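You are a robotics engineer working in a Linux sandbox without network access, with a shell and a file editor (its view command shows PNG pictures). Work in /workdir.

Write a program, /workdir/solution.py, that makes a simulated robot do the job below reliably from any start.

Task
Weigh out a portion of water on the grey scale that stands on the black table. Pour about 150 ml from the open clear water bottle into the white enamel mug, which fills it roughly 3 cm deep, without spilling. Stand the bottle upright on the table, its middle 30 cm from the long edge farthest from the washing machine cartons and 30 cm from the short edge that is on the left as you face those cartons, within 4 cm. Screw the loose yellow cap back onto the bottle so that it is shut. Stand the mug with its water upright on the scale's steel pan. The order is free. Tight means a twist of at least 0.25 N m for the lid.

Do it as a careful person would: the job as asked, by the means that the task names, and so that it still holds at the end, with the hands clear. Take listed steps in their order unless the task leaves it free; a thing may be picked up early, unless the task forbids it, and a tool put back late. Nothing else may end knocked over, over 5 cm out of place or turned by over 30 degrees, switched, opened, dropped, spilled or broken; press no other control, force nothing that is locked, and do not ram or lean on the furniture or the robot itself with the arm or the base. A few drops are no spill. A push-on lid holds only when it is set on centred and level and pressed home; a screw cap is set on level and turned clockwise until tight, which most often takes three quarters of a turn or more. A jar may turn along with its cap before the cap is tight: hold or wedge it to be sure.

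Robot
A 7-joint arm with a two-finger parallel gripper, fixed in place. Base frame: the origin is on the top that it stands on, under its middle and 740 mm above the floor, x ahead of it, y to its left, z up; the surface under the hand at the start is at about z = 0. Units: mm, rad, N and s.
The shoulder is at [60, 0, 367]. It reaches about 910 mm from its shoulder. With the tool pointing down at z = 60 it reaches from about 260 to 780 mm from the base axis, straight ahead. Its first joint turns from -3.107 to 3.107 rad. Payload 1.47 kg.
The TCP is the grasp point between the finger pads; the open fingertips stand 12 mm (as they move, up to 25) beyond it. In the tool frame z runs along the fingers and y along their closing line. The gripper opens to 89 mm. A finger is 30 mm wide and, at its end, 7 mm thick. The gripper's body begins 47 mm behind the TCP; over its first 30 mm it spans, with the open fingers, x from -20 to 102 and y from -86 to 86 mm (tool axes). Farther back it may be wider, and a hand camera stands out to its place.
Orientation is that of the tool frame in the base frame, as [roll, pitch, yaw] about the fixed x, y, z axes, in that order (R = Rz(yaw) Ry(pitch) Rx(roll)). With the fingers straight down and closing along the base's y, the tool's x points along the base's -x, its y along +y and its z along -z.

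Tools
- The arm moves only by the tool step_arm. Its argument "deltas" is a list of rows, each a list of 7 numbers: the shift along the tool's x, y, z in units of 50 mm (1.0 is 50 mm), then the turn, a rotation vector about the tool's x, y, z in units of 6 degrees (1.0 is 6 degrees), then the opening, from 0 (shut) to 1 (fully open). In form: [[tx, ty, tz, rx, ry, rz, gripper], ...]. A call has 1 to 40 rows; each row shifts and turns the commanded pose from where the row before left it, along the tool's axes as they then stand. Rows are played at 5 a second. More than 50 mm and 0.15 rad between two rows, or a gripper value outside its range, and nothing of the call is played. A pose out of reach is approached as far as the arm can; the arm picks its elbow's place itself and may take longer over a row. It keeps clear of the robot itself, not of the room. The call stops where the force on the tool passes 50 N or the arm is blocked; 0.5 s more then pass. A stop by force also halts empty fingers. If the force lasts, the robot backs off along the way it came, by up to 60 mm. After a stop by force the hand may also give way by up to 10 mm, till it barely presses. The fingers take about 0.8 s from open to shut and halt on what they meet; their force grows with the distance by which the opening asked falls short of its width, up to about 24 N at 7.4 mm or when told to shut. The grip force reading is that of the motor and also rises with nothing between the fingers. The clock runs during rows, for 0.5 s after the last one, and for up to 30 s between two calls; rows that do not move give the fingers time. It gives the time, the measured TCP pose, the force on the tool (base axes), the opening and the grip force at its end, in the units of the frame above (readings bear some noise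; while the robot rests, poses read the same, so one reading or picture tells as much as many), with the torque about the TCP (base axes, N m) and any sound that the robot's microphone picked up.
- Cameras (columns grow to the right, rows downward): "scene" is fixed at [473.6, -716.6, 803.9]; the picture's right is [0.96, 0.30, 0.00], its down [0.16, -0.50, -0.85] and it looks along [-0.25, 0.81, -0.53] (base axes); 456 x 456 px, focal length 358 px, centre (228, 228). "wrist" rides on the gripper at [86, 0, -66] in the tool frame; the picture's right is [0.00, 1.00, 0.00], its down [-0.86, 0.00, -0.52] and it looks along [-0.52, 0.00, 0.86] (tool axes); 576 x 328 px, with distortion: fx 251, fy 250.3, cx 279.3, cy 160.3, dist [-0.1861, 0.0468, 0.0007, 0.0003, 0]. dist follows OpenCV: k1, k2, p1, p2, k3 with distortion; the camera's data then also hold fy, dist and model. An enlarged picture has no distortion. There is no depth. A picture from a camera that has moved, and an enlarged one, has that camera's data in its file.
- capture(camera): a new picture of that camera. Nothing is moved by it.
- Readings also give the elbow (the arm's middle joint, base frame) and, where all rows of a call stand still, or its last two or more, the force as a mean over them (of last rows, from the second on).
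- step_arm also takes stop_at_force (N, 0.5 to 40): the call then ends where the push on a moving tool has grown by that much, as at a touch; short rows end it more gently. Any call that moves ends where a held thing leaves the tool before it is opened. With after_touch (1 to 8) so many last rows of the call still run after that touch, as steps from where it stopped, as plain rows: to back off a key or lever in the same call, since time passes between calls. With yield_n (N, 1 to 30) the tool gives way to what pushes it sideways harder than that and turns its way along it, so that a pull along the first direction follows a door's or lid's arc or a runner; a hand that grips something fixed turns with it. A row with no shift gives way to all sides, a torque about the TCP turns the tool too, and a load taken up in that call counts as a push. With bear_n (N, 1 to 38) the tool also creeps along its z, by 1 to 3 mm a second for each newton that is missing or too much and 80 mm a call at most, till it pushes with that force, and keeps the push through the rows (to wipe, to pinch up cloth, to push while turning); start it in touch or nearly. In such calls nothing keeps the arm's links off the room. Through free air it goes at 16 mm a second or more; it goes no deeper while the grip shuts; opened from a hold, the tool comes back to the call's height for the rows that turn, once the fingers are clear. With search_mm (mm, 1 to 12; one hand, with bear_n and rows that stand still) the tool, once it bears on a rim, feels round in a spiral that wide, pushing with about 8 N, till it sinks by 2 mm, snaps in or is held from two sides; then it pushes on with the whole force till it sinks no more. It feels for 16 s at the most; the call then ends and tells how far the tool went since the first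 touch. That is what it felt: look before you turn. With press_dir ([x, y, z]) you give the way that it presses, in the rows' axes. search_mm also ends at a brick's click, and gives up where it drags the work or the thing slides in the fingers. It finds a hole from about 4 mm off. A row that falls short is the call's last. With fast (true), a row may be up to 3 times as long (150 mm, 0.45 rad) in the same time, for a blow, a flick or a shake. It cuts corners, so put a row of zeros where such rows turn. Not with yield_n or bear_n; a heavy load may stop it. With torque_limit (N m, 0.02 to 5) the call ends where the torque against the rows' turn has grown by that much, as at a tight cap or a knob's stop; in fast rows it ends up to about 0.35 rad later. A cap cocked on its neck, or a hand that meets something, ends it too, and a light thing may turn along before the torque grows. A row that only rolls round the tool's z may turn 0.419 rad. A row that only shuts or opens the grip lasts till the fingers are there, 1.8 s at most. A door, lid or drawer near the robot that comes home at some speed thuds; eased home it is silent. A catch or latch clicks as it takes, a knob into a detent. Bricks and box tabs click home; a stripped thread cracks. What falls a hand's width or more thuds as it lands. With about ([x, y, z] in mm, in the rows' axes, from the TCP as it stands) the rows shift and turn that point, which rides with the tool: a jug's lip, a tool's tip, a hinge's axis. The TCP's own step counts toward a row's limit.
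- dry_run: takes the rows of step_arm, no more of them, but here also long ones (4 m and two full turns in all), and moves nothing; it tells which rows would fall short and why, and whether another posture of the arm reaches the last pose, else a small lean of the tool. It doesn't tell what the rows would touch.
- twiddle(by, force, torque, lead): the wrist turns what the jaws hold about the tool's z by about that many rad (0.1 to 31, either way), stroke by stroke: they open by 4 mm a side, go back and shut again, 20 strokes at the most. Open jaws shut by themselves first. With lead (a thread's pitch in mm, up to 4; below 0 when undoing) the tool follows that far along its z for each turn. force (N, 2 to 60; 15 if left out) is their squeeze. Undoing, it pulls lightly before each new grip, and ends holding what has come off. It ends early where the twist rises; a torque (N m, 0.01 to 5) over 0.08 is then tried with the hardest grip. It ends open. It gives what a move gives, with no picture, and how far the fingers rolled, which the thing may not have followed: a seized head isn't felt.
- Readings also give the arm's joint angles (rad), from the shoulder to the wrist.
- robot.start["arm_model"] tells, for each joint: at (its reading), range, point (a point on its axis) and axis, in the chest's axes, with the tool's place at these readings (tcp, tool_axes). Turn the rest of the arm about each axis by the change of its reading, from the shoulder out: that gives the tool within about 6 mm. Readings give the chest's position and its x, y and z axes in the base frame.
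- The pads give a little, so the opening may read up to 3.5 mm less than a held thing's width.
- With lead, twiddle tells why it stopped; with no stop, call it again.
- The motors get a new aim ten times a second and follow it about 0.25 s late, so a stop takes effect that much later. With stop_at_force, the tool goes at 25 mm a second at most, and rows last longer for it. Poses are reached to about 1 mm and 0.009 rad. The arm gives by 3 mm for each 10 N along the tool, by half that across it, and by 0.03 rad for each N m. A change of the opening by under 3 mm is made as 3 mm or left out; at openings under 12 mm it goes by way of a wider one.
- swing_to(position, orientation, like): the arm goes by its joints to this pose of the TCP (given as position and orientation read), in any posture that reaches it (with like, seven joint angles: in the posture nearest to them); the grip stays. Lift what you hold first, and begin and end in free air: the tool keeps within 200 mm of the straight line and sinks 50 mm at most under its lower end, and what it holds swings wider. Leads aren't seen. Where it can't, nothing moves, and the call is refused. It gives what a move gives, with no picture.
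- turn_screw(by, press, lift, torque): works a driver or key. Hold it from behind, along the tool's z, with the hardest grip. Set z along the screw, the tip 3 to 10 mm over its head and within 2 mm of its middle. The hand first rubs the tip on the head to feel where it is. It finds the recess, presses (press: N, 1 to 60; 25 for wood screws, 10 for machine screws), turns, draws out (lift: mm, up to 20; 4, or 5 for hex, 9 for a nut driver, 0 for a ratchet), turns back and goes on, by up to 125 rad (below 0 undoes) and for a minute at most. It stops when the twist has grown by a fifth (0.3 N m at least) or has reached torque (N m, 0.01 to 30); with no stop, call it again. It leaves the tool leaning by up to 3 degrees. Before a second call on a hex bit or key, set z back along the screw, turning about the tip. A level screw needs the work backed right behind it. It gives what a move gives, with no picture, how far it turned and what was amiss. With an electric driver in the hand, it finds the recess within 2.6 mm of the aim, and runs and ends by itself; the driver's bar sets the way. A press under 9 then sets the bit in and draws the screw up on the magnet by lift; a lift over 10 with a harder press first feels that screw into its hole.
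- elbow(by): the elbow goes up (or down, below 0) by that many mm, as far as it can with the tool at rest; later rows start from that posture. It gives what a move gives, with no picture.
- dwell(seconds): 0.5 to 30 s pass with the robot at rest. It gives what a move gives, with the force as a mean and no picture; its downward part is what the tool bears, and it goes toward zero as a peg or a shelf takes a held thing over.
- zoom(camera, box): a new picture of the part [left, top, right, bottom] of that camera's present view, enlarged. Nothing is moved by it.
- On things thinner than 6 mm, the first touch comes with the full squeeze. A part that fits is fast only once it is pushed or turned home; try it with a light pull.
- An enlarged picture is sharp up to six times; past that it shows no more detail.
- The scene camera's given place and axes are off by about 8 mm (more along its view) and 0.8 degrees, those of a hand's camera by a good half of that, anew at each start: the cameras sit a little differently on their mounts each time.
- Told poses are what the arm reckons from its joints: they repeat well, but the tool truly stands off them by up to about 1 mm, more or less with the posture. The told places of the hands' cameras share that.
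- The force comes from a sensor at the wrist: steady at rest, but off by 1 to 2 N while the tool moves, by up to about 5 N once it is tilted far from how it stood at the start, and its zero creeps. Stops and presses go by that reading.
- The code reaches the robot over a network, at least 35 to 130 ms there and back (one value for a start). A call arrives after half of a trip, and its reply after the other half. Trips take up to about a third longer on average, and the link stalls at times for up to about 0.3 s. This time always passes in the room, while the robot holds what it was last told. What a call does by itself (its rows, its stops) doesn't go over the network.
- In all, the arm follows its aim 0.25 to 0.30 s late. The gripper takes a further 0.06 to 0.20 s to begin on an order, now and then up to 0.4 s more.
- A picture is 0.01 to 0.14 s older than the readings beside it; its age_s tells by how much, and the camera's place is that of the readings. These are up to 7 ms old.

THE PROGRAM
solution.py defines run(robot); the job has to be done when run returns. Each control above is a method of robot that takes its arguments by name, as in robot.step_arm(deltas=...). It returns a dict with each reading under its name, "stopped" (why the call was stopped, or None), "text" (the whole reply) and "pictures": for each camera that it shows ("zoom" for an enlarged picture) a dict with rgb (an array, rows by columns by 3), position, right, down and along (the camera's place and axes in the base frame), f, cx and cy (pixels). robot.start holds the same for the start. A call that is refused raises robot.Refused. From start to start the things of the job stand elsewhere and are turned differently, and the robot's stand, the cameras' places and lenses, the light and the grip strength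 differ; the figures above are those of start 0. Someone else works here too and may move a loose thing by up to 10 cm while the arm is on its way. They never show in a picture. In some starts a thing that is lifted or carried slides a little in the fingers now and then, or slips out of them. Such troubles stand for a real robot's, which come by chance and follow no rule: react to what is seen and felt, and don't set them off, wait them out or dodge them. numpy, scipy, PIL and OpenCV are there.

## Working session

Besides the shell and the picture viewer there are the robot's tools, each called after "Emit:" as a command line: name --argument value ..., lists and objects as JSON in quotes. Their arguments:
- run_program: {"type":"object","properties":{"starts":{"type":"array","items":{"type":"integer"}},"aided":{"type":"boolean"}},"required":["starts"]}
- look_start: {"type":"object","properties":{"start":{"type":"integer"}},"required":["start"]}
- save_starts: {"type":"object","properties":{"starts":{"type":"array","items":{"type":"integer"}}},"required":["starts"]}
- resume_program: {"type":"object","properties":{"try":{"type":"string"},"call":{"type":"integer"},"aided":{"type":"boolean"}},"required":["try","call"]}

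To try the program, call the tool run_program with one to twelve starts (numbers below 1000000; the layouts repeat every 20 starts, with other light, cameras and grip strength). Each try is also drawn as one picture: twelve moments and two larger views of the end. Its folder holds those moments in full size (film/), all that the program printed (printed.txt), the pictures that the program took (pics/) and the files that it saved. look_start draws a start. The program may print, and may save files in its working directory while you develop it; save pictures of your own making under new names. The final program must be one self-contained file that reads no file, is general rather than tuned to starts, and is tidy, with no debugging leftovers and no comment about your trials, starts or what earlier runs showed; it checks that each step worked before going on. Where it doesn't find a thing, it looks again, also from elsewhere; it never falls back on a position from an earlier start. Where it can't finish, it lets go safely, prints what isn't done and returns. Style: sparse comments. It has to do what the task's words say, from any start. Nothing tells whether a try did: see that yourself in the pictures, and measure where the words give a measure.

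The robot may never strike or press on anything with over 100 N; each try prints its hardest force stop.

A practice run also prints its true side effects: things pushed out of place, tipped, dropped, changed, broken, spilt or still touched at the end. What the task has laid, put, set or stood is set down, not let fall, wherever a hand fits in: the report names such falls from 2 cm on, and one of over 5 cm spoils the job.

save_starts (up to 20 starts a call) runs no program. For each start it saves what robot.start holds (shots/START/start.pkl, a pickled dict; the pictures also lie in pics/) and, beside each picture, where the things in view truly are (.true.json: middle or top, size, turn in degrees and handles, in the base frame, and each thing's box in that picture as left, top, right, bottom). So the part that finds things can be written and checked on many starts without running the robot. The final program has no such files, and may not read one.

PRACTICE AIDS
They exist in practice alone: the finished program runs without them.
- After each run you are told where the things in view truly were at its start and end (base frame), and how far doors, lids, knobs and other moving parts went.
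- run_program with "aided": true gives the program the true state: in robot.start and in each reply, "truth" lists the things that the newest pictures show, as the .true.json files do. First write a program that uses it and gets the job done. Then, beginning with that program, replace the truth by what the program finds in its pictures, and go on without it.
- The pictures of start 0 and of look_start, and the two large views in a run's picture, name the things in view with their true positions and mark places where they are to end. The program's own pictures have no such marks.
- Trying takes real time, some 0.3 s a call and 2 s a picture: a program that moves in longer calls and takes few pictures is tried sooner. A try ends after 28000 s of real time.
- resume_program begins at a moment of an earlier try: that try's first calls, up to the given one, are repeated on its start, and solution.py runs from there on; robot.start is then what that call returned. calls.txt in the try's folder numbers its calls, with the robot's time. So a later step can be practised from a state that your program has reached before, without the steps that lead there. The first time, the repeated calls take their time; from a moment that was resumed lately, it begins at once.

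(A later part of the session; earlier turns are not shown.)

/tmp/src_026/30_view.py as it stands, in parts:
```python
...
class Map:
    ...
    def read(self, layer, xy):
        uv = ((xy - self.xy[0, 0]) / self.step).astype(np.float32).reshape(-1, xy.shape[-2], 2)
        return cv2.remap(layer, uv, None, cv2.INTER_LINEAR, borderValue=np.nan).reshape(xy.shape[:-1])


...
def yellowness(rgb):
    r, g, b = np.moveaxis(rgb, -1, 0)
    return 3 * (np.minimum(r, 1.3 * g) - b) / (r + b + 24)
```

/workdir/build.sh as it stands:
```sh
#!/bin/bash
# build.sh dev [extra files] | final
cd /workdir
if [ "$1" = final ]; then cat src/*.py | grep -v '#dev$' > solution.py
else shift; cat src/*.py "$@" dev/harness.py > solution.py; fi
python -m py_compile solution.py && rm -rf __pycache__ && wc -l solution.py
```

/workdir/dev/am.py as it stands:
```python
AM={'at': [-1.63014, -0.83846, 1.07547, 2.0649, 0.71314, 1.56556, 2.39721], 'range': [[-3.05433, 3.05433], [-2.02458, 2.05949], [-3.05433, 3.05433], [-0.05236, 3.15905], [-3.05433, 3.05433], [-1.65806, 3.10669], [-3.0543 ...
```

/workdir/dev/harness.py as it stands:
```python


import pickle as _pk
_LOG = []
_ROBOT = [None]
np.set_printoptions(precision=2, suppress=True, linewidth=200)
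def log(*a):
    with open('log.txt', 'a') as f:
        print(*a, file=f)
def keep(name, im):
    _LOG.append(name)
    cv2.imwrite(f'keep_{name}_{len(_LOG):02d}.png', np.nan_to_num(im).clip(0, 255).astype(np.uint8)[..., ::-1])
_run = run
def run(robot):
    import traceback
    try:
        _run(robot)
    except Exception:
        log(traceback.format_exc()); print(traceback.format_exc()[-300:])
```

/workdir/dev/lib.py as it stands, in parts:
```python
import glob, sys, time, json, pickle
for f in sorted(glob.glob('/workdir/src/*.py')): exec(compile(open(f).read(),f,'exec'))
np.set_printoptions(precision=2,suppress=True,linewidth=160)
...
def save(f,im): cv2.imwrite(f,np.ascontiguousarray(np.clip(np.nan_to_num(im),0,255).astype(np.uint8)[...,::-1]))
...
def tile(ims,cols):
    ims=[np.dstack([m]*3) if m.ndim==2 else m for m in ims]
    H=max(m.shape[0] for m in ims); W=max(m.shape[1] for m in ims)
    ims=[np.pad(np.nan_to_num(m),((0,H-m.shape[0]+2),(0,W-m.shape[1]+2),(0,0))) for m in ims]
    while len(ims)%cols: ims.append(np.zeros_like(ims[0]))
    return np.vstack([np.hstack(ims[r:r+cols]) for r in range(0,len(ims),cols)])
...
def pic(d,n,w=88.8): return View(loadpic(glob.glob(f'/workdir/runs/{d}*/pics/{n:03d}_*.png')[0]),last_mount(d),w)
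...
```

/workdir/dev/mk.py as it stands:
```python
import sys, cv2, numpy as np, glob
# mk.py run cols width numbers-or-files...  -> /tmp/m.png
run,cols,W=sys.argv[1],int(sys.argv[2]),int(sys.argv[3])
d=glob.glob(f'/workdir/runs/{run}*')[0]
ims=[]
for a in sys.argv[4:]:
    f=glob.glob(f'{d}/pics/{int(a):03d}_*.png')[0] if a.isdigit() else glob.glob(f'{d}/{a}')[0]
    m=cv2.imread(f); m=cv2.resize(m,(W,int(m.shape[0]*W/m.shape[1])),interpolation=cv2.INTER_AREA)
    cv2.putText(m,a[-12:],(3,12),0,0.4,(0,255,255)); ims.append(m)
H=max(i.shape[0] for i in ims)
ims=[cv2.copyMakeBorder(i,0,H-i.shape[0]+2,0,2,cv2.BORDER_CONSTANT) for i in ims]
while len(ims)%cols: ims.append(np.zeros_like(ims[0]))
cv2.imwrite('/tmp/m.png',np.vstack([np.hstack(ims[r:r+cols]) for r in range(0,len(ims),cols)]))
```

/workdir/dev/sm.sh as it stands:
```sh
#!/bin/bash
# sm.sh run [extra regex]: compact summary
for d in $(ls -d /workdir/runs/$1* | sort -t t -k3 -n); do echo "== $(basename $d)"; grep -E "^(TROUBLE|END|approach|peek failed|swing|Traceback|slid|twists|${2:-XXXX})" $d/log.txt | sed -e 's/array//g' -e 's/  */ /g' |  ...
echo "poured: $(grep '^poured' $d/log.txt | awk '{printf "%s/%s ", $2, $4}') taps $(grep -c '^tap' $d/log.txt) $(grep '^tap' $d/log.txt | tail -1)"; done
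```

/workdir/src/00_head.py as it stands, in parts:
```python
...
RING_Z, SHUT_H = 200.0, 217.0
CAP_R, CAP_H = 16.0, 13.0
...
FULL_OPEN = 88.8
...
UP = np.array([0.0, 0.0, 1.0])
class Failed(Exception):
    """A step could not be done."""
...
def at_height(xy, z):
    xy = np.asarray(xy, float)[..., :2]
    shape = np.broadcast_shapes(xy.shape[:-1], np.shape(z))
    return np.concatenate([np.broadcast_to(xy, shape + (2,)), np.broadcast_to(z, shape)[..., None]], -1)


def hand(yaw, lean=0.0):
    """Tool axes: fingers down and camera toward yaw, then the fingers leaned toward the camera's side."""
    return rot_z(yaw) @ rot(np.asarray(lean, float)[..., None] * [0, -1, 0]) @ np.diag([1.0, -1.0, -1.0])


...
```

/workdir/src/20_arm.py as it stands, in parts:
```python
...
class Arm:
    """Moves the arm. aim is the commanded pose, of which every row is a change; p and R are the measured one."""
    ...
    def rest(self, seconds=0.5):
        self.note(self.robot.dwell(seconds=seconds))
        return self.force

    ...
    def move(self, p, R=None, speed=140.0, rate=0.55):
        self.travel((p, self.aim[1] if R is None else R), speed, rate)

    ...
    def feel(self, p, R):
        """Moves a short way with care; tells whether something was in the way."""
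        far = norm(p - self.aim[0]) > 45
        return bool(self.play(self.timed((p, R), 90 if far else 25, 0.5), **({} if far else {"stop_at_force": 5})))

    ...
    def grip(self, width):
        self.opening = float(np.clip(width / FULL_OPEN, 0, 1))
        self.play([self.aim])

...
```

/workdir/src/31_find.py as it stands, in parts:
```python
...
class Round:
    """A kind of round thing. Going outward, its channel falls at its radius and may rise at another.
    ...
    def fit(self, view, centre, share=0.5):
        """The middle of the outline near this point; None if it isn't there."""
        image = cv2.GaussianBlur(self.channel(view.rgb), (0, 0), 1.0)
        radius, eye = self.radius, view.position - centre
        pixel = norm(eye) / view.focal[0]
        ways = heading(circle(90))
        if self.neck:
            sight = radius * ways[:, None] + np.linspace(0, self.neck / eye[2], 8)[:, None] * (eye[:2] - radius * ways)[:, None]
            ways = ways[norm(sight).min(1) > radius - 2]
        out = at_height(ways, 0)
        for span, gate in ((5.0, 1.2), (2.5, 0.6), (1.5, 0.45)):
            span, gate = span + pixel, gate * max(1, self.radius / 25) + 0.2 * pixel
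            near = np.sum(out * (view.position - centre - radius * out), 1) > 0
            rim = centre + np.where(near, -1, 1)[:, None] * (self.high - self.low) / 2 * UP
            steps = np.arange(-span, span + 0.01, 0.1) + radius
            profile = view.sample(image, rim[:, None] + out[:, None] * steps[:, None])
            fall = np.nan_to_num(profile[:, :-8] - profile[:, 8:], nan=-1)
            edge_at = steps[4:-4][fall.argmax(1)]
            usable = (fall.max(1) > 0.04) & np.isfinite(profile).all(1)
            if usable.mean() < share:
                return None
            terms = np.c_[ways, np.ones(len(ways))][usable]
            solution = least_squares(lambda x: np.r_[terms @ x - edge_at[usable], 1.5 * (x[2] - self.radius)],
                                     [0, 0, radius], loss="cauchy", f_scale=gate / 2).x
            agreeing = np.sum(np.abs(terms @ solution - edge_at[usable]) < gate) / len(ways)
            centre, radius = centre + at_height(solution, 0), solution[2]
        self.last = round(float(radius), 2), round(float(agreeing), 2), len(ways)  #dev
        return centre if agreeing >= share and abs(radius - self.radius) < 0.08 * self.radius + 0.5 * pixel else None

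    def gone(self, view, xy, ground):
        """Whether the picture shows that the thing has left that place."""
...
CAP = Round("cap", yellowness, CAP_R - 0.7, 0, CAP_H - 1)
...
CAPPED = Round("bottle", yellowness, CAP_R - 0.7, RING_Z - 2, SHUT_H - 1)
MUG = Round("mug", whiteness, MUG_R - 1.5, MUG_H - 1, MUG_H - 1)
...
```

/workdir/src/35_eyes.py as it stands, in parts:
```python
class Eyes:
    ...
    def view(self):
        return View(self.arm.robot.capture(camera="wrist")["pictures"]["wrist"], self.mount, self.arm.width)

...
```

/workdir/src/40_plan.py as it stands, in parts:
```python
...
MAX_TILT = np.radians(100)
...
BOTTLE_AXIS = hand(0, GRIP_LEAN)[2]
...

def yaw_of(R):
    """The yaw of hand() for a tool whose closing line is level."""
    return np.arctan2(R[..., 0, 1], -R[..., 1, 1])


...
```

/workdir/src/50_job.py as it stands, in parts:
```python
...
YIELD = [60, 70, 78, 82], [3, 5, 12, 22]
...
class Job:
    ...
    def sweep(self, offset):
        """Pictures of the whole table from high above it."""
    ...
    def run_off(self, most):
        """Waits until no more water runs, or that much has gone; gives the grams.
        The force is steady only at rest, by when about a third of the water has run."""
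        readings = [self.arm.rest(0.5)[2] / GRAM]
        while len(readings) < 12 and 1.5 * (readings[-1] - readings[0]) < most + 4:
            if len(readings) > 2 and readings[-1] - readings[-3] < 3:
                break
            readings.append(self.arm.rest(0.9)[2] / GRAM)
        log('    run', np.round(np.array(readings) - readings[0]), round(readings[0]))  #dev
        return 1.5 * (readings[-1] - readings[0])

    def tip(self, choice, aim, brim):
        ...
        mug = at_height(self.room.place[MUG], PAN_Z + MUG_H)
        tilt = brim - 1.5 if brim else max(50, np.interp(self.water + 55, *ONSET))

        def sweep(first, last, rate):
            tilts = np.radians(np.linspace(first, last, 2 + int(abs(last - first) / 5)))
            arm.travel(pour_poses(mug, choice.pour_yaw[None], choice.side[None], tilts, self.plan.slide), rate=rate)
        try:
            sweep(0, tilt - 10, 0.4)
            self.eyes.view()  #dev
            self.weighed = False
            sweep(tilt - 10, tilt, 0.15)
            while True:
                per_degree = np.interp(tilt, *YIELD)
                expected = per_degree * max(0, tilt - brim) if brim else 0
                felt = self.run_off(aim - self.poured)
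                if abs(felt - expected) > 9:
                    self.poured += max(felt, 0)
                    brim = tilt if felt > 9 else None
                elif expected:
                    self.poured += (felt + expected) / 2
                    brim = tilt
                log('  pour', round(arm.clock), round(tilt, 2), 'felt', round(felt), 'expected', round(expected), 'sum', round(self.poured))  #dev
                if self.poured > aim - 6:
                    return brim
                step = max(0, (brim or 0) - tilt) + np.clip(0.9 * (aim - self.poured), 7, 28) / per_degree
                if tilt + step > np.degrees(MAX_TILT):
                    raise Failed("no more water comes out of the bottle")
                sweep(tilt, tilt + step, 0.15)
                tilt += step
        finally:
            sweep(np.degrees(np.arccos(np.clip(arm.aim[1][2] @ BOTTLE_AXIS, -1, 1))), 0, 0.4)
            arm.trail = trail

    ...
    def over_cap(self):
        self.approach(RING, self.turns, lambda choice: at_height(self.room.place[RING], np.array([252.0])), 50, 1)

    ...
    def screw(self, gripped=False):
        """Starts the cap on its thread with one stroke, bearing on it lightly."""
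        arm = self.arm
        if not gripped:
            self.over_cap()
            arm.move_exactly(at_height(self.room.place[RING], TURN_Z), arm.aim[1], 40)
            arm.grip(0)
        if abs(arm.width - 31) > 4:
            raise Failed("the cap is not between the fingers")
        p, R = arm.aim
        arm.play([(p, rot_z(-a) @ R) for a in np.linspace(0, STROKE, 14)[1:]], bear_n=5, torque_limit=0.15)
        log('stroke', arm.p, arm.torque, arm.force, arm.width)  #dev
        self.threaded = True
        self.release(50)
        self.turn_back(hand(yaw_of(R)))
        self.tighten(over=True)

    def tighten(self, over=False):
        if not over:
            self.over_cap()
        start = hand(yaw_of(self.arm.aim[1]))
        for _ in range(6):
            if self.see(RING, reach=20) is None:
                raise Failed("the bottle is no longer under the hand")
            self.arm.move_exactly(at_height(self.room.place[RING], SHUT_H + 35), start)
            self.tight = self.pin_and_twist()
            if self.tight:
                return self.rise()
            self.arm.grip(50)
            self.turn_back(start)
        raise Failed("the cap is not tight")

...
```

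```bash
cd /workdir; for s in 1 5; do grep -E "^(  pour|    run|poured)" runs/029_start$s/log.txt | sed 's/  */ /g' | tail -n +17 | paste -sd' ' | cut -c1-900; done; grep -A14 "^stroke" runs/029_start1/log.txt | sed 's/  */ /g' | cut -c1-170; grep -E "^tap" runs/029_start5/log.txt | sed 's/  */ /g; s/tap//' | paste -sd' '; grep -E "  press" runs/029_start1/log.txt | sed -n '16,22p' | sed 's/  */ /g'; grep -n "capture\|zoom" runs/029_start1/calls.txt | awk '$2>205 && $2<225 || $2>440 && $2<456' ; ls runs/029_start1/pics | tail -40 | paste -sd' '
```

```text
 run [0. 1. 1.] -224  pour 304 81.61 felt 2 expected 0 sum 100  run [ 0. 6. 11. 18. 19. 22. 23. 25. 27. 28.] -207  pour 320 84.44 felt 41 expected 29 sum 141  run [ 0. -2. -3.] -195  pour 324 84.8 felt -5 expected 8 sum 141  run [0. 0. 0.] -189  pour 329 85.16 felt 0 expected 0 sum 141  run [0. 4. 0.] -177  pour 334 85.51 felt 0 expected 0 sum 141  run [ 0. -2. 0.] -161  pour 338 85.87 felt 0 expected 0 sum 141  run [ 0. 5. 10.] -160  pour 343 86.23 felt 15 expected 0 sum 157 poured 157 shown 305 tare 140
 pour 280 83.67 felt 20 expected 11 sum 113 poured 113 shown 255 tare 140  run [ 0. -1. 0.] -339  pour 363 80.26 felt 0 expected 0 sum 115  run [ 0. -1. 1.] -310  pour 368 81.85 felt 2 expected 0 sum 115  run [ 0. 0. -2.] -344  pour 372 83.14 felt -3 expected 0 sum 115  run [ 0. 8. 12. 13. 16. 18. 16.] -337  pour 383 84.42 felt 24 expected 0 sum 139  run [ 0. -1. 0.] -293  pour 388 84.85 felt 0 expected 9 sum 139  run [ 0. 4. 7. 8. 10.] -290  pour 395 85.28 felt 15 expected 0 sum 155 poured 155 shown 285 tare 140
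stroke [502.8 401.5 229.6] [0.01 0.03 0.01] [0.5 0.1 3.4] 30.8
locate bottle [502.2 401.1] 0.37 None (13.9, 0.67, 90)
TROUBLE the bottle is no longer under the hand 450 [502.2 401.7 251. ] 50.4
locate bottle [502.2 401.1] 0.54 [506. 401.1 207. ] (15.42, 0.97, 90)
 mount [-1.25 0.94 0.03] [ 0.1 0.06 -0.48] -0.0001 miss [ 0. -0.] [506. 401.1]
locate mug [208.2 423.7] 0.45 [206.99 424.78 184. ] (41.24, 0.87, 90)
checked {'bottle': array([506. , 401.1]), 'mug': array([206.99, 424.78])} [501.65 398.05]
STEP tightening the cap 461
locate bottle [506. 401.1] 0.49 [505.68 401.48 207. ] (15.7, 0.84, 90)
 mount [-1.25 0.98 -0.02] [ 0.11 0.06 -0.48] -0.0001 miss [-0.14 0.17] [505.84 401.28]
locate bottle [505.8 401.3] 0.5 [505.79 401.61 207. ] (15.77, 0.84, 90)
 mount [-1.27 1.02 -0.11] [ 0.11 0.07 -0.48] -0.0001 miss [-0.03 0.18] [505.83 401.37]
locate bottle [505.8 401.4] 0.49 [505.83 401.52 207. ] (15.79, 0.84, 90)
 mount [-1.28 1.03 -0.14] [ 0.11 0.07 -0.48] -0.0 miss [0. 0.1] [505.83 401.4 ]
 stop: stopped in row 9: the force on the tool changed by as much as was asked; the commanded pose now lies on the ro [506.3 401.2 243.8]
 [-0.7 -0.2 -0.3]  [1.3 0.3 0.1]  [0.4 0.3 0.1]  [ 0.4 -1.4 -0. ]  [0.1 0.8 0.1]  [-1. 1.3 -0.1]  [ 0.3 -0.9 -0.2]  [-0.7 -1.3 -0.2]  [-1.6 0.5 -0.5]  [ 1.6 -0.7 0.1]  [0.5 1.7 0.2]  [-0.9 -0.7 -0.2]  [1.3 0.9 0.1]  [-1.8 -0.4 -0.2]  [-1.1 2.4 -0. ]  [ 2.1 -2.2 -0.1]  [-0.6 -1.8 -0.2]  [-0.1 1.2 -6.4]
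 press 42 [505.9 400.6 241.8] [-1.36 1.62] 11.2 [ -0.8 -1. 42.9 -60. 20. 30. ]
 press 42 [505.8 400.2 241.7] [-1.24 1.92] 11.6 [ -0.4 0.4 41.1 -50. 30. 40. ]
 press 42 [505.8 400.3 241.6] [-1.41 2.06] 11.6 [ -0.3 -1. 43.1 40. -50. 30. ]
 press 42 [505.5 399.5 241.6] [-1.25 2.87] 12.0 [ -1.1 -0.8 41.9 -50. -50. 30. ]
 press 28 [505.3 399.2 241.8] [-1.2 2.76] 10.8 [ 0. 0.5 28.4 -50. -120. -10. ]
 press 14 [504.9 399.4 242. ] [-0.73 2.4 ] 9.6 [ 0.4 -0.2 15.2 -10. -70. 0. ]
 press 3 [505.5 401.7 242.8] [-0.18 -0.1 ] 14.4 [ 0.2 0.4 2.1 30. 0. -10. ]
153:153 209.1 s capture
155:155 211.1 s capture
156:156 211.3 s zoom
158:158 213.0 s capture
160:160 216.3 s capture
334:334 450.6 s capture
335:335 450.6 s zoom
345_zoom.json 345_zoom.png 347_wrist.json 347_wrist.png 373_wrist.json 373_wrist.png 374_zoom.json 374_zoom.png 380_wrist.json 380_wrist.png 381_zoom.json 381_zoom.png 385_wrist.json 385_wrist.png 386_zoom.json 386_zoom.png 391_wrist.json 391_wrist.png 392_zoom.json 392_zoom.png 394_wrist.json 394_wrist.png 395_zoom.json 395_zoom.png 396_wrist.json 396_wrist.png 397_zoom.json 397_zoom.png 441_wrist.json 441_wrist.png 442_zoom.json 442_zoom.png 479_wrist.json 479_wrist.png 480_zoom.json 480_zoom.png 484_wrist.json 484_wrist.png 485_zoom.json 485_zoom.png
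```

```bash
cd /workdir; ls runs/029_start1/pics | grep png | awk -F_ '$1>150 && $1<345' | paste -sd' '; python dev/mk.py 029_start1 2 500 160 335 334 158
```

```text
153_wrist.png 154_zoom.png 156_wrist.png 159_wrist.png 161_wrist.png 163_wrist.png 165_wrist.png 176_wrist.png 178_wrist.png 180_wrist.png 181_zoom.png 183_wrist.png 186_wrist.png 236_wrist.png 240_wrist.png 241_zoom.png 243_wrist.png 245_wrist.png 246_zoom.png 248_wrist.png 250_wrist.png 290_wrist.png 292_wrist.png 293_zoom.png 296_wrist.png 299_wrist.png 307_wrist.png 308_zoom.png 314_wrist.png 315_zoom.png 317_wrist.png 318_zoom.png 320_wrist.png 322_wrist.png 340_wrist.png 341_zoom.png 344_wrist.pngTraceback (most recent call last):
  File "/workdir/dev/mk.py", line 7, in <module>
    f=glob.glob(f'{d}/pics/{int(a):03d}_*.png')[0] if a.isdigit() else glob.glob(f'{d}/{a}')[0]
      ~~~~~~~~~~~~~~~~~~~~~~~~~~~~~~~~~~~~~~~~~^^^
IndexError: list index out of range
```

```bash
cd /workdir; python dev/mk.py 029_start1 2 500 186 250 340 341
```

```text
(no output)
```

View /tmp/m.png

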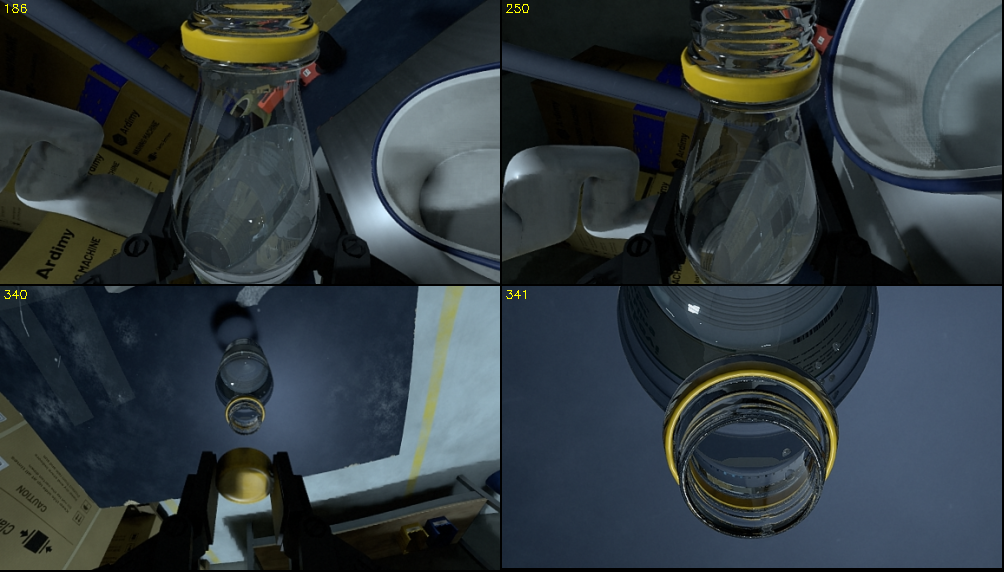

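```bash
cd /workdir; python dev/mk.py 029_start1 2 500 373 374 391 392
```

```text
(no output)
```

View /tmp/m.png

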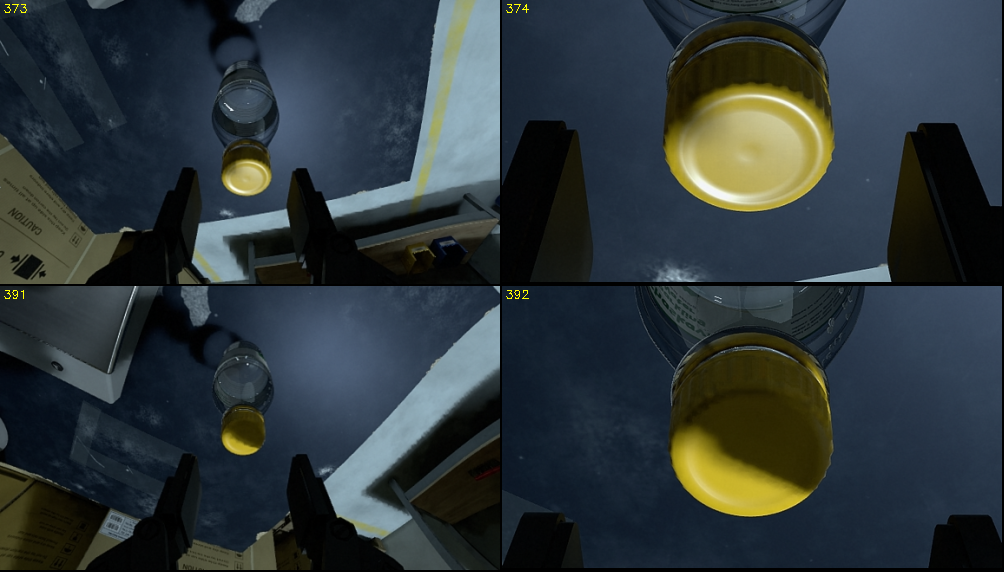

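```bash
cd /workdir; cat > dev/t16.py <<'EOF'
exec(open('/workdir/dev/lib.py').read())
log=lambda *a: None
def yl(rgb): return np.minimum(yellowness(rgb),0.55)
C2=Round("bottle", yl, CAP_R - 0.7, RING_Z - 2, SHUT_H - 1)
K2=Round("cap", yl, CAP_R - 0.7, 0, CAP_H - 1)
for d,xy,ns in (('029_start1',(505.8,401.4),(374,381,392,395,397,442,480)),):
  for n in ns:
    v=pic(d,n,50); out=[]
    for K in (CAPPED,C2):
        c=K.fit(v,at_height(np.array(xy)+[-2,0],207)); out+=[c,K.last]
    print(n,*out)
v=pic('029_start1',374,50); save('/tmp/m.png',tile([np.clip(yellowness(v.rgb),0,1.5)*170,v.rgb],2))
for n in (308,315,318):
    v=pic('029_start1',n,50); out=[]
    for K in (CAP,K2):
        c=K.fit(v,at_height((440,120),6)); out+=[c,K.last]
    print(n,*out)
EOF
python dev/t16.py
```

```text
374 [506.03 401.67 207.  ] (15.78, 0.92, 90) [506.07 401.71 207.  ] (16.05, 0.89, 90)
381 [505.98 400.99 207.  ] (15.46, 0.97, 90) [506.   400.91 207.  ] (15.69, 1.0, 90)
392 [505.65 401.32 207.  ] (15.77, 0.84, 90) [505.64 401.38 207.  ] (15.98, 0.82, 90)
395 [505.76 401.44 207.  ] (15.82, 0.87, 90) [505.82 401.48 207.  ] (16.08, 0.78, 90)
397 [505.81 401.41 207.  ] (15.83, 0.84, 90) [505.82 401.43 207.  ] (16.09, 0.72, 90)
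442 [505.83 401.57 207.  ] (15.47, 0.91, 90) [505.85 401.62 207.  ] (15.67, 0.84, 90)
480 [505.77 400.97 207.  ] (15.26, 1.0, 90) [505.77 400.98 207.  ] (15.43, 1.0, 90)Traceback (most recent call last):
  File "/workdir/dev/t16.py", line 16, in <module>
    c=K.fit(v,at_height((440,120),6)); out+=[c,K.last]
                                               ^^^^^^
AttributeError: 'Round' object has no attribute 'last'
```

View /tmp/m.png

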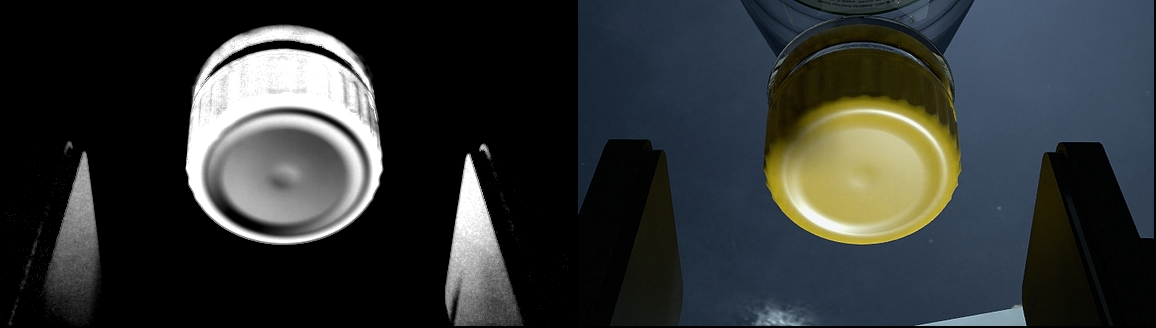

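```bash
cd /workdir; cat > dev/ed.py <<'EOF'
def sub(f,a,b,count=1):
    f='/workdir/src/'+f; s=open(f).read(); assert a in s,(f,a); open(f,'w').write(s.replace(a,b,count))
def between(f,a,b,new):
    f='/workdir/src/'+f; s=open(f).read(); i=s.index(a); j=s.index(b,i); open(f,'w').write(s[:i]+new+s[j:])
H,K,A,V,F,E,P,J='00_head.py','10_kin.py','20_arm.py','30_view.py','31_find.py','35_eyes.py','40_plan.py','50_job.py'
EOF
python - <<'EOF'
exec(open('/workdir/dev/ed.py').read())
sub(F,'''            fall = np.nan_to_num(profile''','''            if self.channel is yellowness and not self.rise:
                profile = np.maximum.accumulate(profile[:, ::-1], 1)[:, ::-1]
            fall = np.nan_to_num(profile''')
sub(J,'''                raise Failed("the bottle is no longer under the hand")
''','''                self.over_cap()
                start = hand(yaw_of(self.arm.aim[1]))
''')
sub(J,'''            self.eyes.view()  #dev
            self.weighed = False''','''            log('midtip gone', self.gone(MUG))  #dev
            self.weighed = False''')
between(J,'            while True:\n                per_degree','        finally:','''            while True:
                felt, reached = self.run_off(aim - self.poured), tilt_of(arm.R)
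                per_degree = np.interp(tilt, *YIELD)
                expected = per_degree * max(0, reached - brim) if brim else 0
                if abs(felt - expected) > 9:
                    self.poured += max(felt, 0)
                    brim = reached if felt > 9 else None
                elif expected:
                    self.poured += (felt + expected) / 2
                    brim = reached
                log('  pour', round(arm.clock), round(tilt, 2), round(reached, 2), 'felt', round(felt), 'expected', round(expected), 'sum', round(self.poured))  #dev
                if self.poured > aim - 9:
                    return brim
                step = max(0, (brim or 0) - reached) + np.clip(0.9 * (aim - self.poured), 9, 28) / per_degree
                if tilt + step > np.degrees(MAX_TILT):
                    raise Failed("no more water comes out of the bottle")
                sweep(tilt, tilt + step, 0.15)
                tilt += step
''')
sub(J,'sweep(np.degrees(np.arccos(np.clip(arm.aim[1][2] @ BOTTLE_AXIS, -1, 1))), 0, 0.4)','sweep(tilt_of(arm.aim[1]), 0, 0.4)')
sub(J,'1.5 * (readings[-1] - readings[0]) < most + 4','1.5 * (readings[-1] - readings[0]) < max(most - 3, 10)')
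sub(P,'''def yaw_of(R):''','''def tilt_of(R):
    """The tilt of the held bottle, in degrees."""
    return np.degrees(np.arccos(np.clip(R[2] @ BOTTLE_AXIS, -1, 1)))


def yaw_of(R):''')
EOF
sed -i 's/np.array(xy)+\[-2,0\]/np.array(xy)+[-4.5,0]/; /^for n in (308/,$d' dev/t16.py; python dev/t16.py | cut -c1-50; ./build.sh dev
```

```text
374 [506.05 401.65 207.  ] (15.78, 0.93, 90) [506.
381 [505.97 400.99 207.  ] (15.45, 0.98, 90) [505.
392 [505.67 401.32 207.  ] (15.76, 0.83, 90) [505.
395 [505.76 401.45 207.  ] (15.82, 0.87, 90) [505.
397 [505.81 401.4  207.  ] (15.84, 0.83, 90) [505.
442 [505.83 401.56 207.  ] (15.46, 0.89, 90) [505.
480 [505.77 400.96 207.  ] (15.26, 1.0, 90) [505.7
1940 solution.py
```

Emit:
run_program --starts '[7,8,9,10,11,12]'

```text
start 7: the program ran to its end; ended at 566 s after 406 calls; force stops 0; side effects: none; picture: runs/030_start7/film.png
truly, at the start (base frame, mm): water bottle middle [537.0, 149.0, 107.0], turned -43.0 degrees; enamel mug middle [597.0, 276.0, 40.0], turned -32.0 degrees; shop scale pan top [458.0, -178.0, 105.0], turned 135.0 degrees; shop scale tare button middle [531.0, -20.0, 64.0], slid to -0.0 (shut 0.0, open 2.0); shop scale middle [472.0, -164.0, 210.0], turned 135.0 degrees
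truly, at the end (base frame, mm): water bottle middle [217.0, 2.0, 107.0], turned -103.0 degrees; enamel mug middle [482.0, -167.0, 145.0], turned -18.0 degrees; shop scale pan top [458.0, -178.0, 105.0], turned 135.0 degrees; shop scale middle [472.0, -164.0, 210.0], turned 135.0 degrees; shop scale tare button middle [531.0, -20.0, 64.0], slid to -0.0 (shut 0.0, open 2.0)
truly, parts that move: shop scale tare button slides from 0 (shut) to 2 (open) mm: -0 at the start, -0 to -0 on the way, -0 at the end

start 8: the program ran to its end; ended at 569 s after 413 calls; force stops 0; side effects: none; picture: runs/030_start8/film.png
truly, at the start (base frame, mm): water bottle middle [411.0, 758.0, 107.0], turned 104.0 degrees; enamel mug middle [485.0, 379.0, 40.0], turned 15.0 degrees; shop scale pan top [192.0, 450.0, 105.0], turned 90.0 degrees; shop scale middle [212.0, 450.0, 210.0], turned 90.0 degrees; shop scale tare button middle [356.0, 510.0, 64.0], slid to -0.0 (shut 0.0, open 2.0)
truly, at the end (base frame, mm): water bottle middle [153.0, 749.0, 107.0], turned 114.0 degrees; enamel mug middle [221.0, 458.0, 145.0], turned 61.0 degrees; shop scale pan top [192.0, 450.0, 105.0], turned 90.0 degrees; shop scale middle [212.0, 450.0, 210.0], turned 90.0 degrees; shop scale tare button middle [356.0, 510.0, 64.0], slid to -0.0 (shut 0.0, open 2.0); lid middle [153.0, 749.0, 210.0], turned -56.0 degrees
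truly, parts that move: shop scale tare button slides from 0 (shut) to 2 (open) mm: -0 at the start, -0 to -0 on the way, -0 at the end; orange gun hub spring slides from 0 (shut) to 4 (open) mm: -0 at the start, -0 to -0 on the way, -0 at the end; orange gun brake knob turns from 0 (shut) to 180 (open) degrees: 0 at the start, 0 to 0 on the way, 0 at the end; orange gun hub turns from 0 (shut) to 360 (open) degrees: -0 at the start, -0 to -0 on the way, -0 at the end; clear tape end turns from 0 (shut) to 140 (open) degrees: 0 at the start, 0 to 0 on the way, 0 at the end; eighth clear tape length turns from 0 (shut) to 140 (open) degrees: 0 at the start, 0 to 0 on the way, 0 at the end; seventh clear tape length turns from 0 (shut) to 140 (open) degrees: 0 at the start, 0 to 0 on the way, 0 at the end; orange gun tape guide turns from 0 (shut) to 38 (open) degrees: -0.2 at the start, -0.2 to -0.2 on the way, -0.2 at the end

start 9: the program ran to its end; ended at 1400 s after 1230 calls; force stops 0; side effects: mug tipped; picture: runs/030_start9/film.png
truly, at the start (base frame, mm): water bottle middle [258.0, 146.0, 107.0], turned 47.0 degrees; enamel mug middle [457.0, 51.0, 40.0], turned -173.0 degrees; shop scale pan top [450.0, -224.0, 105.0], turned -180.0 degrees; shop scale tare button middle [390.0, -60.0, 64.0], slid to -0.0 (shut 0.0, open 2.0)
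truly, at the end (base frame, mm): water bottle middle [258.0, 146.0, 107.0], turned 47.0 degrees; enamel mug middle [595.0, 3.0, 50.0], turned -93.0 degrees; shop scale pan top [450.0, -224.0, 105.0], turned 180.0 degrees
truly, parts that move: shop scale tare button slides from 0 (shut) to 2 (open) mm: -0 at the start, -0 to -0 on the way, -0 at the end; clear tape end turns from 0 (shut) to 140 (open) degrees: 0 at the start, 0 to 0 on the way, 0 at the end; eighth clear tape length turns from 0 (shut) to 140 (open) degrees: 0 at the start, 0 to 0 on the way, 0 at the end; seventh clear tape length turns from 0 (shut) to 140 (open) degrees: 0 at the start, 0 to 0 on the way, 0 at the end; orange gun hub spring slides from 0 (shut) to 4 (open) mm: -0 at the start, -0 to -0 on the way, -0 at the end; orange gun brake knob turns from 0 (shut) to 180 (open) degrees: 0 at the start, 0 to 0 on the way, 0 at the end; orange gun hub turns from 0 (shut) to 360 (open) degrees: -0 at the start, -0 to -0 on the way, -0 at the end
Not done: standing the mug on the scale; reading the scale; pouring the portion; setting the cap on; screwing the cap on; tightening the cap; standing the bottle at its place - because the mug was not found

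start 10: the program ran to its end; ended at 578 s after 431 calls; force stops 0; side effects: none; picture: runs/030_start10/film.png
truly, at the start (base frame, mm): water bottle middle [605.0, 54.0, 107.0], turned 132.0 degrees; enamel mug middle [433.0, 261.0, 40.0], turned 112.0 degrees; packing table top [250.0, 295.0, 0.0], turned -180.0 degrees; shop scale pan top [250.0, 571.0, 105.0], turned 0.0 degrees; shop scale middle [250.0, 551.0, 210.0], turned 0.0 degrees; shop scale tare button middle [310.0, 407.0, 64.0], slid to -0.0 (shut 0.0, open 2.0)
truly, at the end (base frame, mm): water bottle middle [548.0, 398.0, 107.0], turned 130.0 degrees; enamel mug middle [251.0, 565.0, 145.0], turned 83.0 degrees; packing table top [250.0, 295.0, 0.0], turned -180.0 degrees; shop scale pan top [250.0, 571.0, 105.0], turned 0.0 degrees; shop scale middle [250.0, 551.0, 210.0], turned 0.0 degrees; shop scale tare button middle [310.0, 407.0, 64.0], slid to -0.0 (shut 0.0, open 2.0); lid middle [548.0, 398.0, 210.0], turned -130.0 degrees
truly, parts that move: shop scale tare button slides from 0 (shut) to 2 (open) mm: -0 at the start, -0 to -0 on the way, -0 at the end

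start 11: the program ran to its end; ended at 645 s after 462 calls; force stops 0; side effects: none; picture: runs/030_start11/film.png
truly, at the start (base frame, mm): water bottle middle [530.0, 80.0, 107.0], turned -96.0 degrees; enamel mug middle [505.0, -48.0, 40.0], turned -62.0 degrees; shop scale pan top [200.0, 403.0, 105.0], turned 0.0 degrees; shop scale middle [200.0, 383.0, 210.0], turned 0.0 degrees; shop scale tare button middle [260.0, 239.0, 64.0], slid to -0.0 (shut 0.0, open 2.0)
truly, at the end (base frame, mm): water bottle middle [491.0, 400.0, 107.0], turned -86.0 degrees; enamel mug middle [202.0, 394.0, 145.0], turned 55.0 degrees; shop scale pan top [200.0, 403.0, 105.0], turned 0.0 degrees; shop scale middle [200.0, 383.0, 210.0], turned 0.0 degrees; shop scale tare button middle [260.0, 239.0, 64.0], slid to -0.0 (shut 0.0, open 2.0); lid middle [491.0, 400.0, 210.0], turned -75.0 degrees
truly, parts that move: shop scale tare button slides from 0 (shut) to 2 (open) mm: -0 at the start, -0 to -0 on the way, -0 at the end; orange gun hub turns from 0 (shut) to 360 (open) degrees: -0 at the start, -0 to -0 on the way, -0 at the end

start 12: the program ran to its end; ended at 566 s after 407 calls; force stops 0; side effects: none; picture: runs/030_start12/film.png
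truly, at the start (base frame, mm): water bottle middle [731.0, 155.0, 107.0], turned -85.0 degrees; enamel mug middle [408.0, 275.0, 40.0], turned -11.0 degrees; packing table top [250.0, 295.0, 0.0], turned 180.0 degrees; shop scale pan top [250.0, 599.0, 98.0], turned 0.0 degrees; lid middle [490.0, 120.0, 7.0], turned 180.0 degrees
truly, at the end (base frame, mm): water bottle middle [553.0, 399.0, 107.0], turned -65.0 degrees; enamel mug middle [255.0, 585.0, 138.0], turned 66.0 degrees; packing table top [250.0, 295.0, 0.0], turned 180.0 degrees; shop scale pan top [250.0, 599.0, 98.0], turned 0.0 degrees; shop scale middle [250.0, 584.0, 204.0], turned 0.0 degrees; shop scale tare button middle [310.0, 433.0, 65.0], slid to -0.0 (shut 0.0, open 2.0)
truly, parts that move: shop scale tare button slides from 0 (shut) to 2 (open) mm: -0 at the start, -0 to -0 on the way, -0 at the end; orange gun brake knob turns from 0 (shut) to 180 (open) degrees: 0 at the start, 0 to 0 on the way, 0 at the end
```

```bash
cd /workdir; N=14 dev/sm.sh 030; grep -h "midtip" runs/030*/log.txt | sort | uniq -c; sed -n '/^STEP standing/,$p' runs/030_start9/log.txt | grep -v mount | head -24 | sed 's/  */ /g' | cut -c1-170
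```

```text
== 030_start7
twists [ 4 4 4 5 3 3 4 3 4 2 3 3 3 3 13 20 26 29 37 33 34] True
END 566 [] []
poured: 0/140 102/215 148/275 150/285  taps 1 tap [-0.4  0.5 -6.6]
== 030_start8
approach broken off mug 1
twists [ 0 2 3 1 4 4 5 3 3 4 3 3 7 19 25 28 34 33 36] True
END 569 [] []
poured: 0/140 109/240 147/280  taps 1 tap [-0.2 -0.2 -6.9]
== 030_start9
TROUBLE stopped in row 8: the held thing left the tool; the commanded pose is now the measured one 170 [512.5 57.1 185.4] 0.0
swing refused 2 [ 1.48 -0.55 0.03 1.82 0.02 1.54 -0.02] [ 1.82 -0.6 0. 2.08 0. 0.95 0. ] [ 72.1 349.5 610.3] [-44.03 417.23 610. ]
swing refused 1 [ 1.48 -0.55 0.03 1.82 0.02 1.54 -0.02] [ 1.65 -0.58 0.02 1.95 0.01 1.24 -0.01] [ 72.1 349.5 610.3] [ 19.79 392.65 607.66]
swing refused 0 [ 1.5 -0.56 0.06 1.89 0.05 1.39 -0.04] [ 1.65 -0.58 0.02 1.95 0.01 1.24 -0.01] [ 47.7 372.8 608.3] [ 19.79 392.65 607.66]
TROUBLE the mug was not found 386 [ -24.9 -215.3 344.7] 44.4
swing refused 2 [ 1.48 -0.55 0.03 1.82 0.02 1.54 -0.02] [ 1.82 -0.6 0. 2.08 0. 0.95 0. ] [ 72.4 350.1 610. ] [-44.03 417.23 610. ]
swing refused 1 [ 1.48 -0.55 0.03 1.82 0.02 1.54 -0.02] [ 1.65 -0.57 0.02 1.95 0.01 1.24 -0.01] [ 72.4 350.1 610. ] [ 20.04 393.09 607.84]
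swing refused 0 [ 1.5 -0.56 0.06 1.88 0.05 1.4 -0.04] [ 1.65 -0.57 0.02 1.95 0.01 1.24 -0.01] [ 47.9 373.9 608.1] [ 20.04 393.09 607.84]
TROUBLE the mug was not found 584 [ -38. -265.5 345.1] 44.4
swing refused 2 [ 1.29 -0.64 0.07 2.05 -0.06 1.31 0.62] [ 1.82 -0.6 0. 2.08 0. 0.95 0. ] [144.9 353.7 574.5] [-44.03 417.23 610. ]
swing refused 1 [ 1.59 -0.62 0.01 2.06 -0.05 1.13 0.33] [ 1.82 -0.6 0. 2.08 0. 0.95 0. ] [ 56.6 398.9 590. ] [-44.03 417.23 610. ]
swing refused 0 [ 1.65 -0.61 0.04 2.07 0.01 1.04 0.14] [ 1.82 -0.6 0. 2.08 0. 0.95 0. ] [ 6.6 411.7 600.1] [-44.03 417.23 610. ]
TROUBLE the mug was not found 781 [291.9 19.3 344.6] 44.4
swing refused 2 [ 0.9 -0.68 0.15 2.03 -0.07 1.46 0.86] [ 1.82 -0.6 0. 2.08 0. 0.95 0. ] [229.5 279.5 568.4] [-44.03 417.23 610. ]
poured:  taps 0 
== 030_start10
twists [4 3 0 4 4 0 4 4 5] True
TROUBLE stopped in row 3: the held thing left the tool; the commanded pose is now the measured one 514 [547.5 394. 248.8] 14.0
twists [33 32 30 36 37] True
END 578 [] ['stopped in row 3: the held thing left the tool; the commanded pose is now the measured one']
poured: 0/140 109/240 152/280  taps 1 tap [ 0.   0.2 -6.2]
== 030_start11
slid 10.5
slid 19.0
slid 24.0
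twists [5 4 4 1] True
twists [ 4 3 3 3 -10 5 3 4] True
twists [ 3 13 12 23 20 22] True
twists [34 37] True
END 645 [] []
poured: 0/140 106/240 146/280  taps 2 tap [-0.1 -0.8 -8.6]
== 030_start12
slid 4.0
twists [ 2 3 3 3 3 3 2 3 2 3 3 -7 2 2 2 9 21 27 31] True
twists [35 36] True
END 565 [] []
poured: 0/140 104/240 155/305  taps 1 tap [ 0.4  0.7 -6.3]
      2 midtip gone False
      9 midtip gone True
STEP standing the mug on the scale 130
locate mug [471.4 52.8] 0.34 [471.5 52.85 79. ] (41.67, 0.94, 90)
handle 189.0
locate mug [471.5 52.8] 0.35 [471.99 53.76 79. ] (41.55, 0.79, 90)
handle 189.0
 there mug 46 6.54438 0.51907253
 there mug 44 6.164901 0.24795723
gripped mug 8.7 [-0.44 -0.15 1.09] [0.04 0.3 0.02]
 165.1376146788991
held mug 8.4 163 [ 0.01 -0.03 -0.01]
 stop: stopped in row 8: the held thing left the tool; the commanded pose is now the measured one [512.5 57.1 185.4]
TROUBLE stopped in row 8: the held thing left the tool; the commanded pose is now the measured one 170 [512.5 57.1 185.4] 0.0
locate cap [209.8 29.9] 0.55 [210.07 30.35 6. ] (15.78, 0.98, 90)
locate bottle [258.9 145.4] 0.35 [257.13 146.64 200. ] (16.21, 0.91, 58)
locate mug [471.8 52.9] 0.17 None (41.57, 0.34, 90)
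locate mug [471.8 52.9] 0.08 None (41.57, 0.34, 90)
locate mug [471.8 52.9] 0.23 None (41.57, 0.34, 90)
locate mug [471.8 52.9] 0.07 None (41.57, 0.34, 90)
locate mug [471.8 52.9] 0.2 None (41.56, 0.24, 90)
guesses mug [([594.0, 20.0], 0.33), ([254.0, 136.0], 0.13), ([254.0, -60.0], 0.13), ([224.0, 196.0], 0.11)]
locate mug [593.5 20.5] 0.15 None (38.82, 0.29, 90)
locate mug [593.5 20.5] 0.08 None (38.82, 0.29, 90)
locate mug [593.5 20.5] 0.2 None (39.14, 0.28, 90)
locate mug [593.5 20.5] 0.09 None (39.14, 0.28, 90)
```

View /workdir/runs/030_start9/film.png

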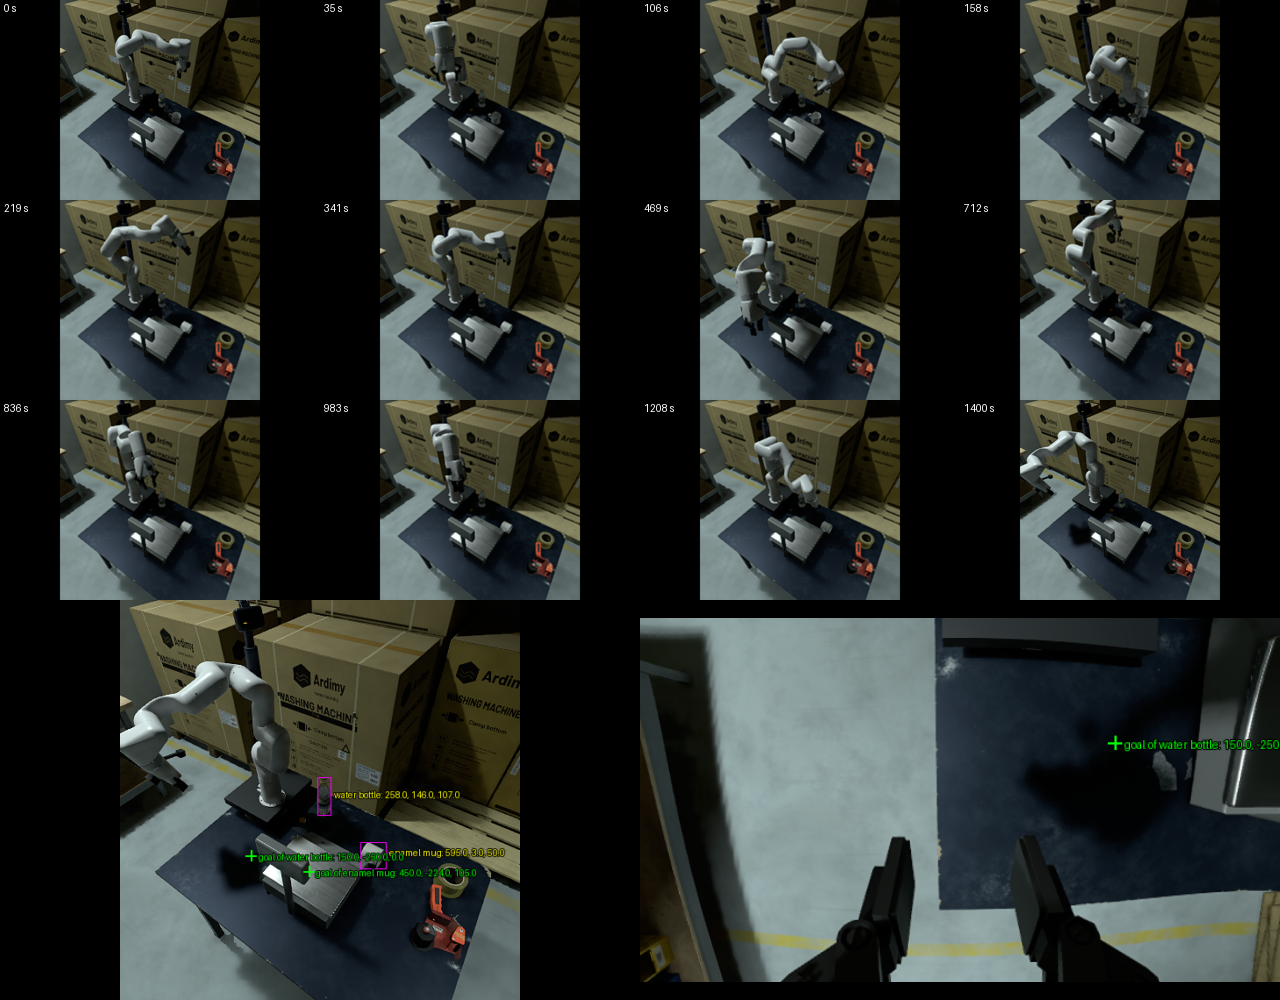

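```bash
cd /workdir; awk '$2>150 && $2<172' runs/030_start9/calls.txt | cut -c1-60 | paste -sd'|'; head -3 runs/030_start9/calls.txt | cut -c1-200; grep -h "^down mug" runs/0{29,30}*/log.txt | cut -c1-80;  grep -h "^mug down" runs/026*/log.txt | cut -c1-80; cat dev/am.py | cut -c1-100
```

```text
102 150.1 s zoom|103 152.6 s step_arm|104 152.7 s capture|105 152.9 s zoom|106 155.6 s step_arm|107 155.7 s capture|108 158.2 s step_arm|109 158.3 s capture|110 159.4 s dwell|111 161.2 s dwell|112 162.6 s step_arm|113 164.2 s step_arm|114 165.3 s dwell|115 167.1 s dwell|116 169.2 s step_arm|117 170.2 s dwell|118 171.4 s dwell
1 2.2 s step_arm
2 4.0 s swing_to
3 5.9 s swing_to
down mug True [243.  431.  182.2] [ 0.18 -0.03 -0.08] 8.0 0.0
down mug True [ 229.5 -355.7  193.3] [ 0.04 -0.03 -1.04] 8.5 0.0
down mug True [231.9 517.4 194. ] [-0.05 -0.07 -1.17] 8.4 0.0
down mug True [167.3 358.3 200.6] [-0.05  0.32 -1.05] 8.3 0.0
down mug True [232.5 538.7 187.2] [-0.32 -0.06 -0.95] 8.4 0.0
down mug True [ 447.3 -131.8  193.4] [-0.07  0.64 -0.84] 8.4 0.0
down mug True [234.9 414.5 194.2] [ 0.11 -0.16 -0.39] 8.1 0.0
mug down True [245.6 430.8 197.7] [ 0.16 -0.11 -0.12] 8.0
mug down True [ 221.5 -409.6  194. ] [ 0.01 -0.13 -1.49] 8.1
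mug down True [233.6 393.9 194.2] [ 0.11  0.4  -1.11] 8.4
mug down True [184.7 418.8 194.3] [-0.15 -0.54 -0.32] 8.2
mug down True [ 229.5 -356.9  193. ] [-0.16 -0.22 -0.75] 8.5
mug down True [232.9 394.4 210.9] [ 0.22  0.38 -0.35] 8.1
AM={'at': [-1.63014, -0.83846, 1.07547, 2.0649, 0.71314, 1.56556, 2.39721], 'range': [[-3.05433, 3.0
```

```bash
cd /workdir; cat > dev/x2.py <<'EOF'


def run(robot):
    robot.start["arm_model"]=AM
    arm=Arm(robot); arm.opening=44/FULL_OPEN
    def tr():
        t={x['name']:x for x in robot.capture(camera='wrist')['truth']}; b=t.get('enamel mug'); return b and (np.array(b['centre']),b.get('tilt'),b['yaw'])
    print(arm.feel(arm.p-DEEP*UP,arm.R),arm.p,tr())
    arm.rest(0.5); arm.rest(1.2); arm.grip(0); print(arm.width,arm.force,arm.torque,tr())
    arm.move(arm.aim[0]+14*UP,speed=30); arm.rest(0.5); arm.rest(1.2); print(arm.p[2],arm.width,tr())
    try:
        arm.move(at_height(arm.aim[0],225-DEEP),speed=80)
    except Failed as f: print(f)
    print(arm.clock,arm.p[2],arm.width,tr())
    for k in range(3):
        arm.rest(2); print(arm.clock,arm.p[2],arm.width,tr())
DEEP=16
EOF
./build.sh dev dev/am.py dev/x2.py
```

```text
1958 solution.py
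```

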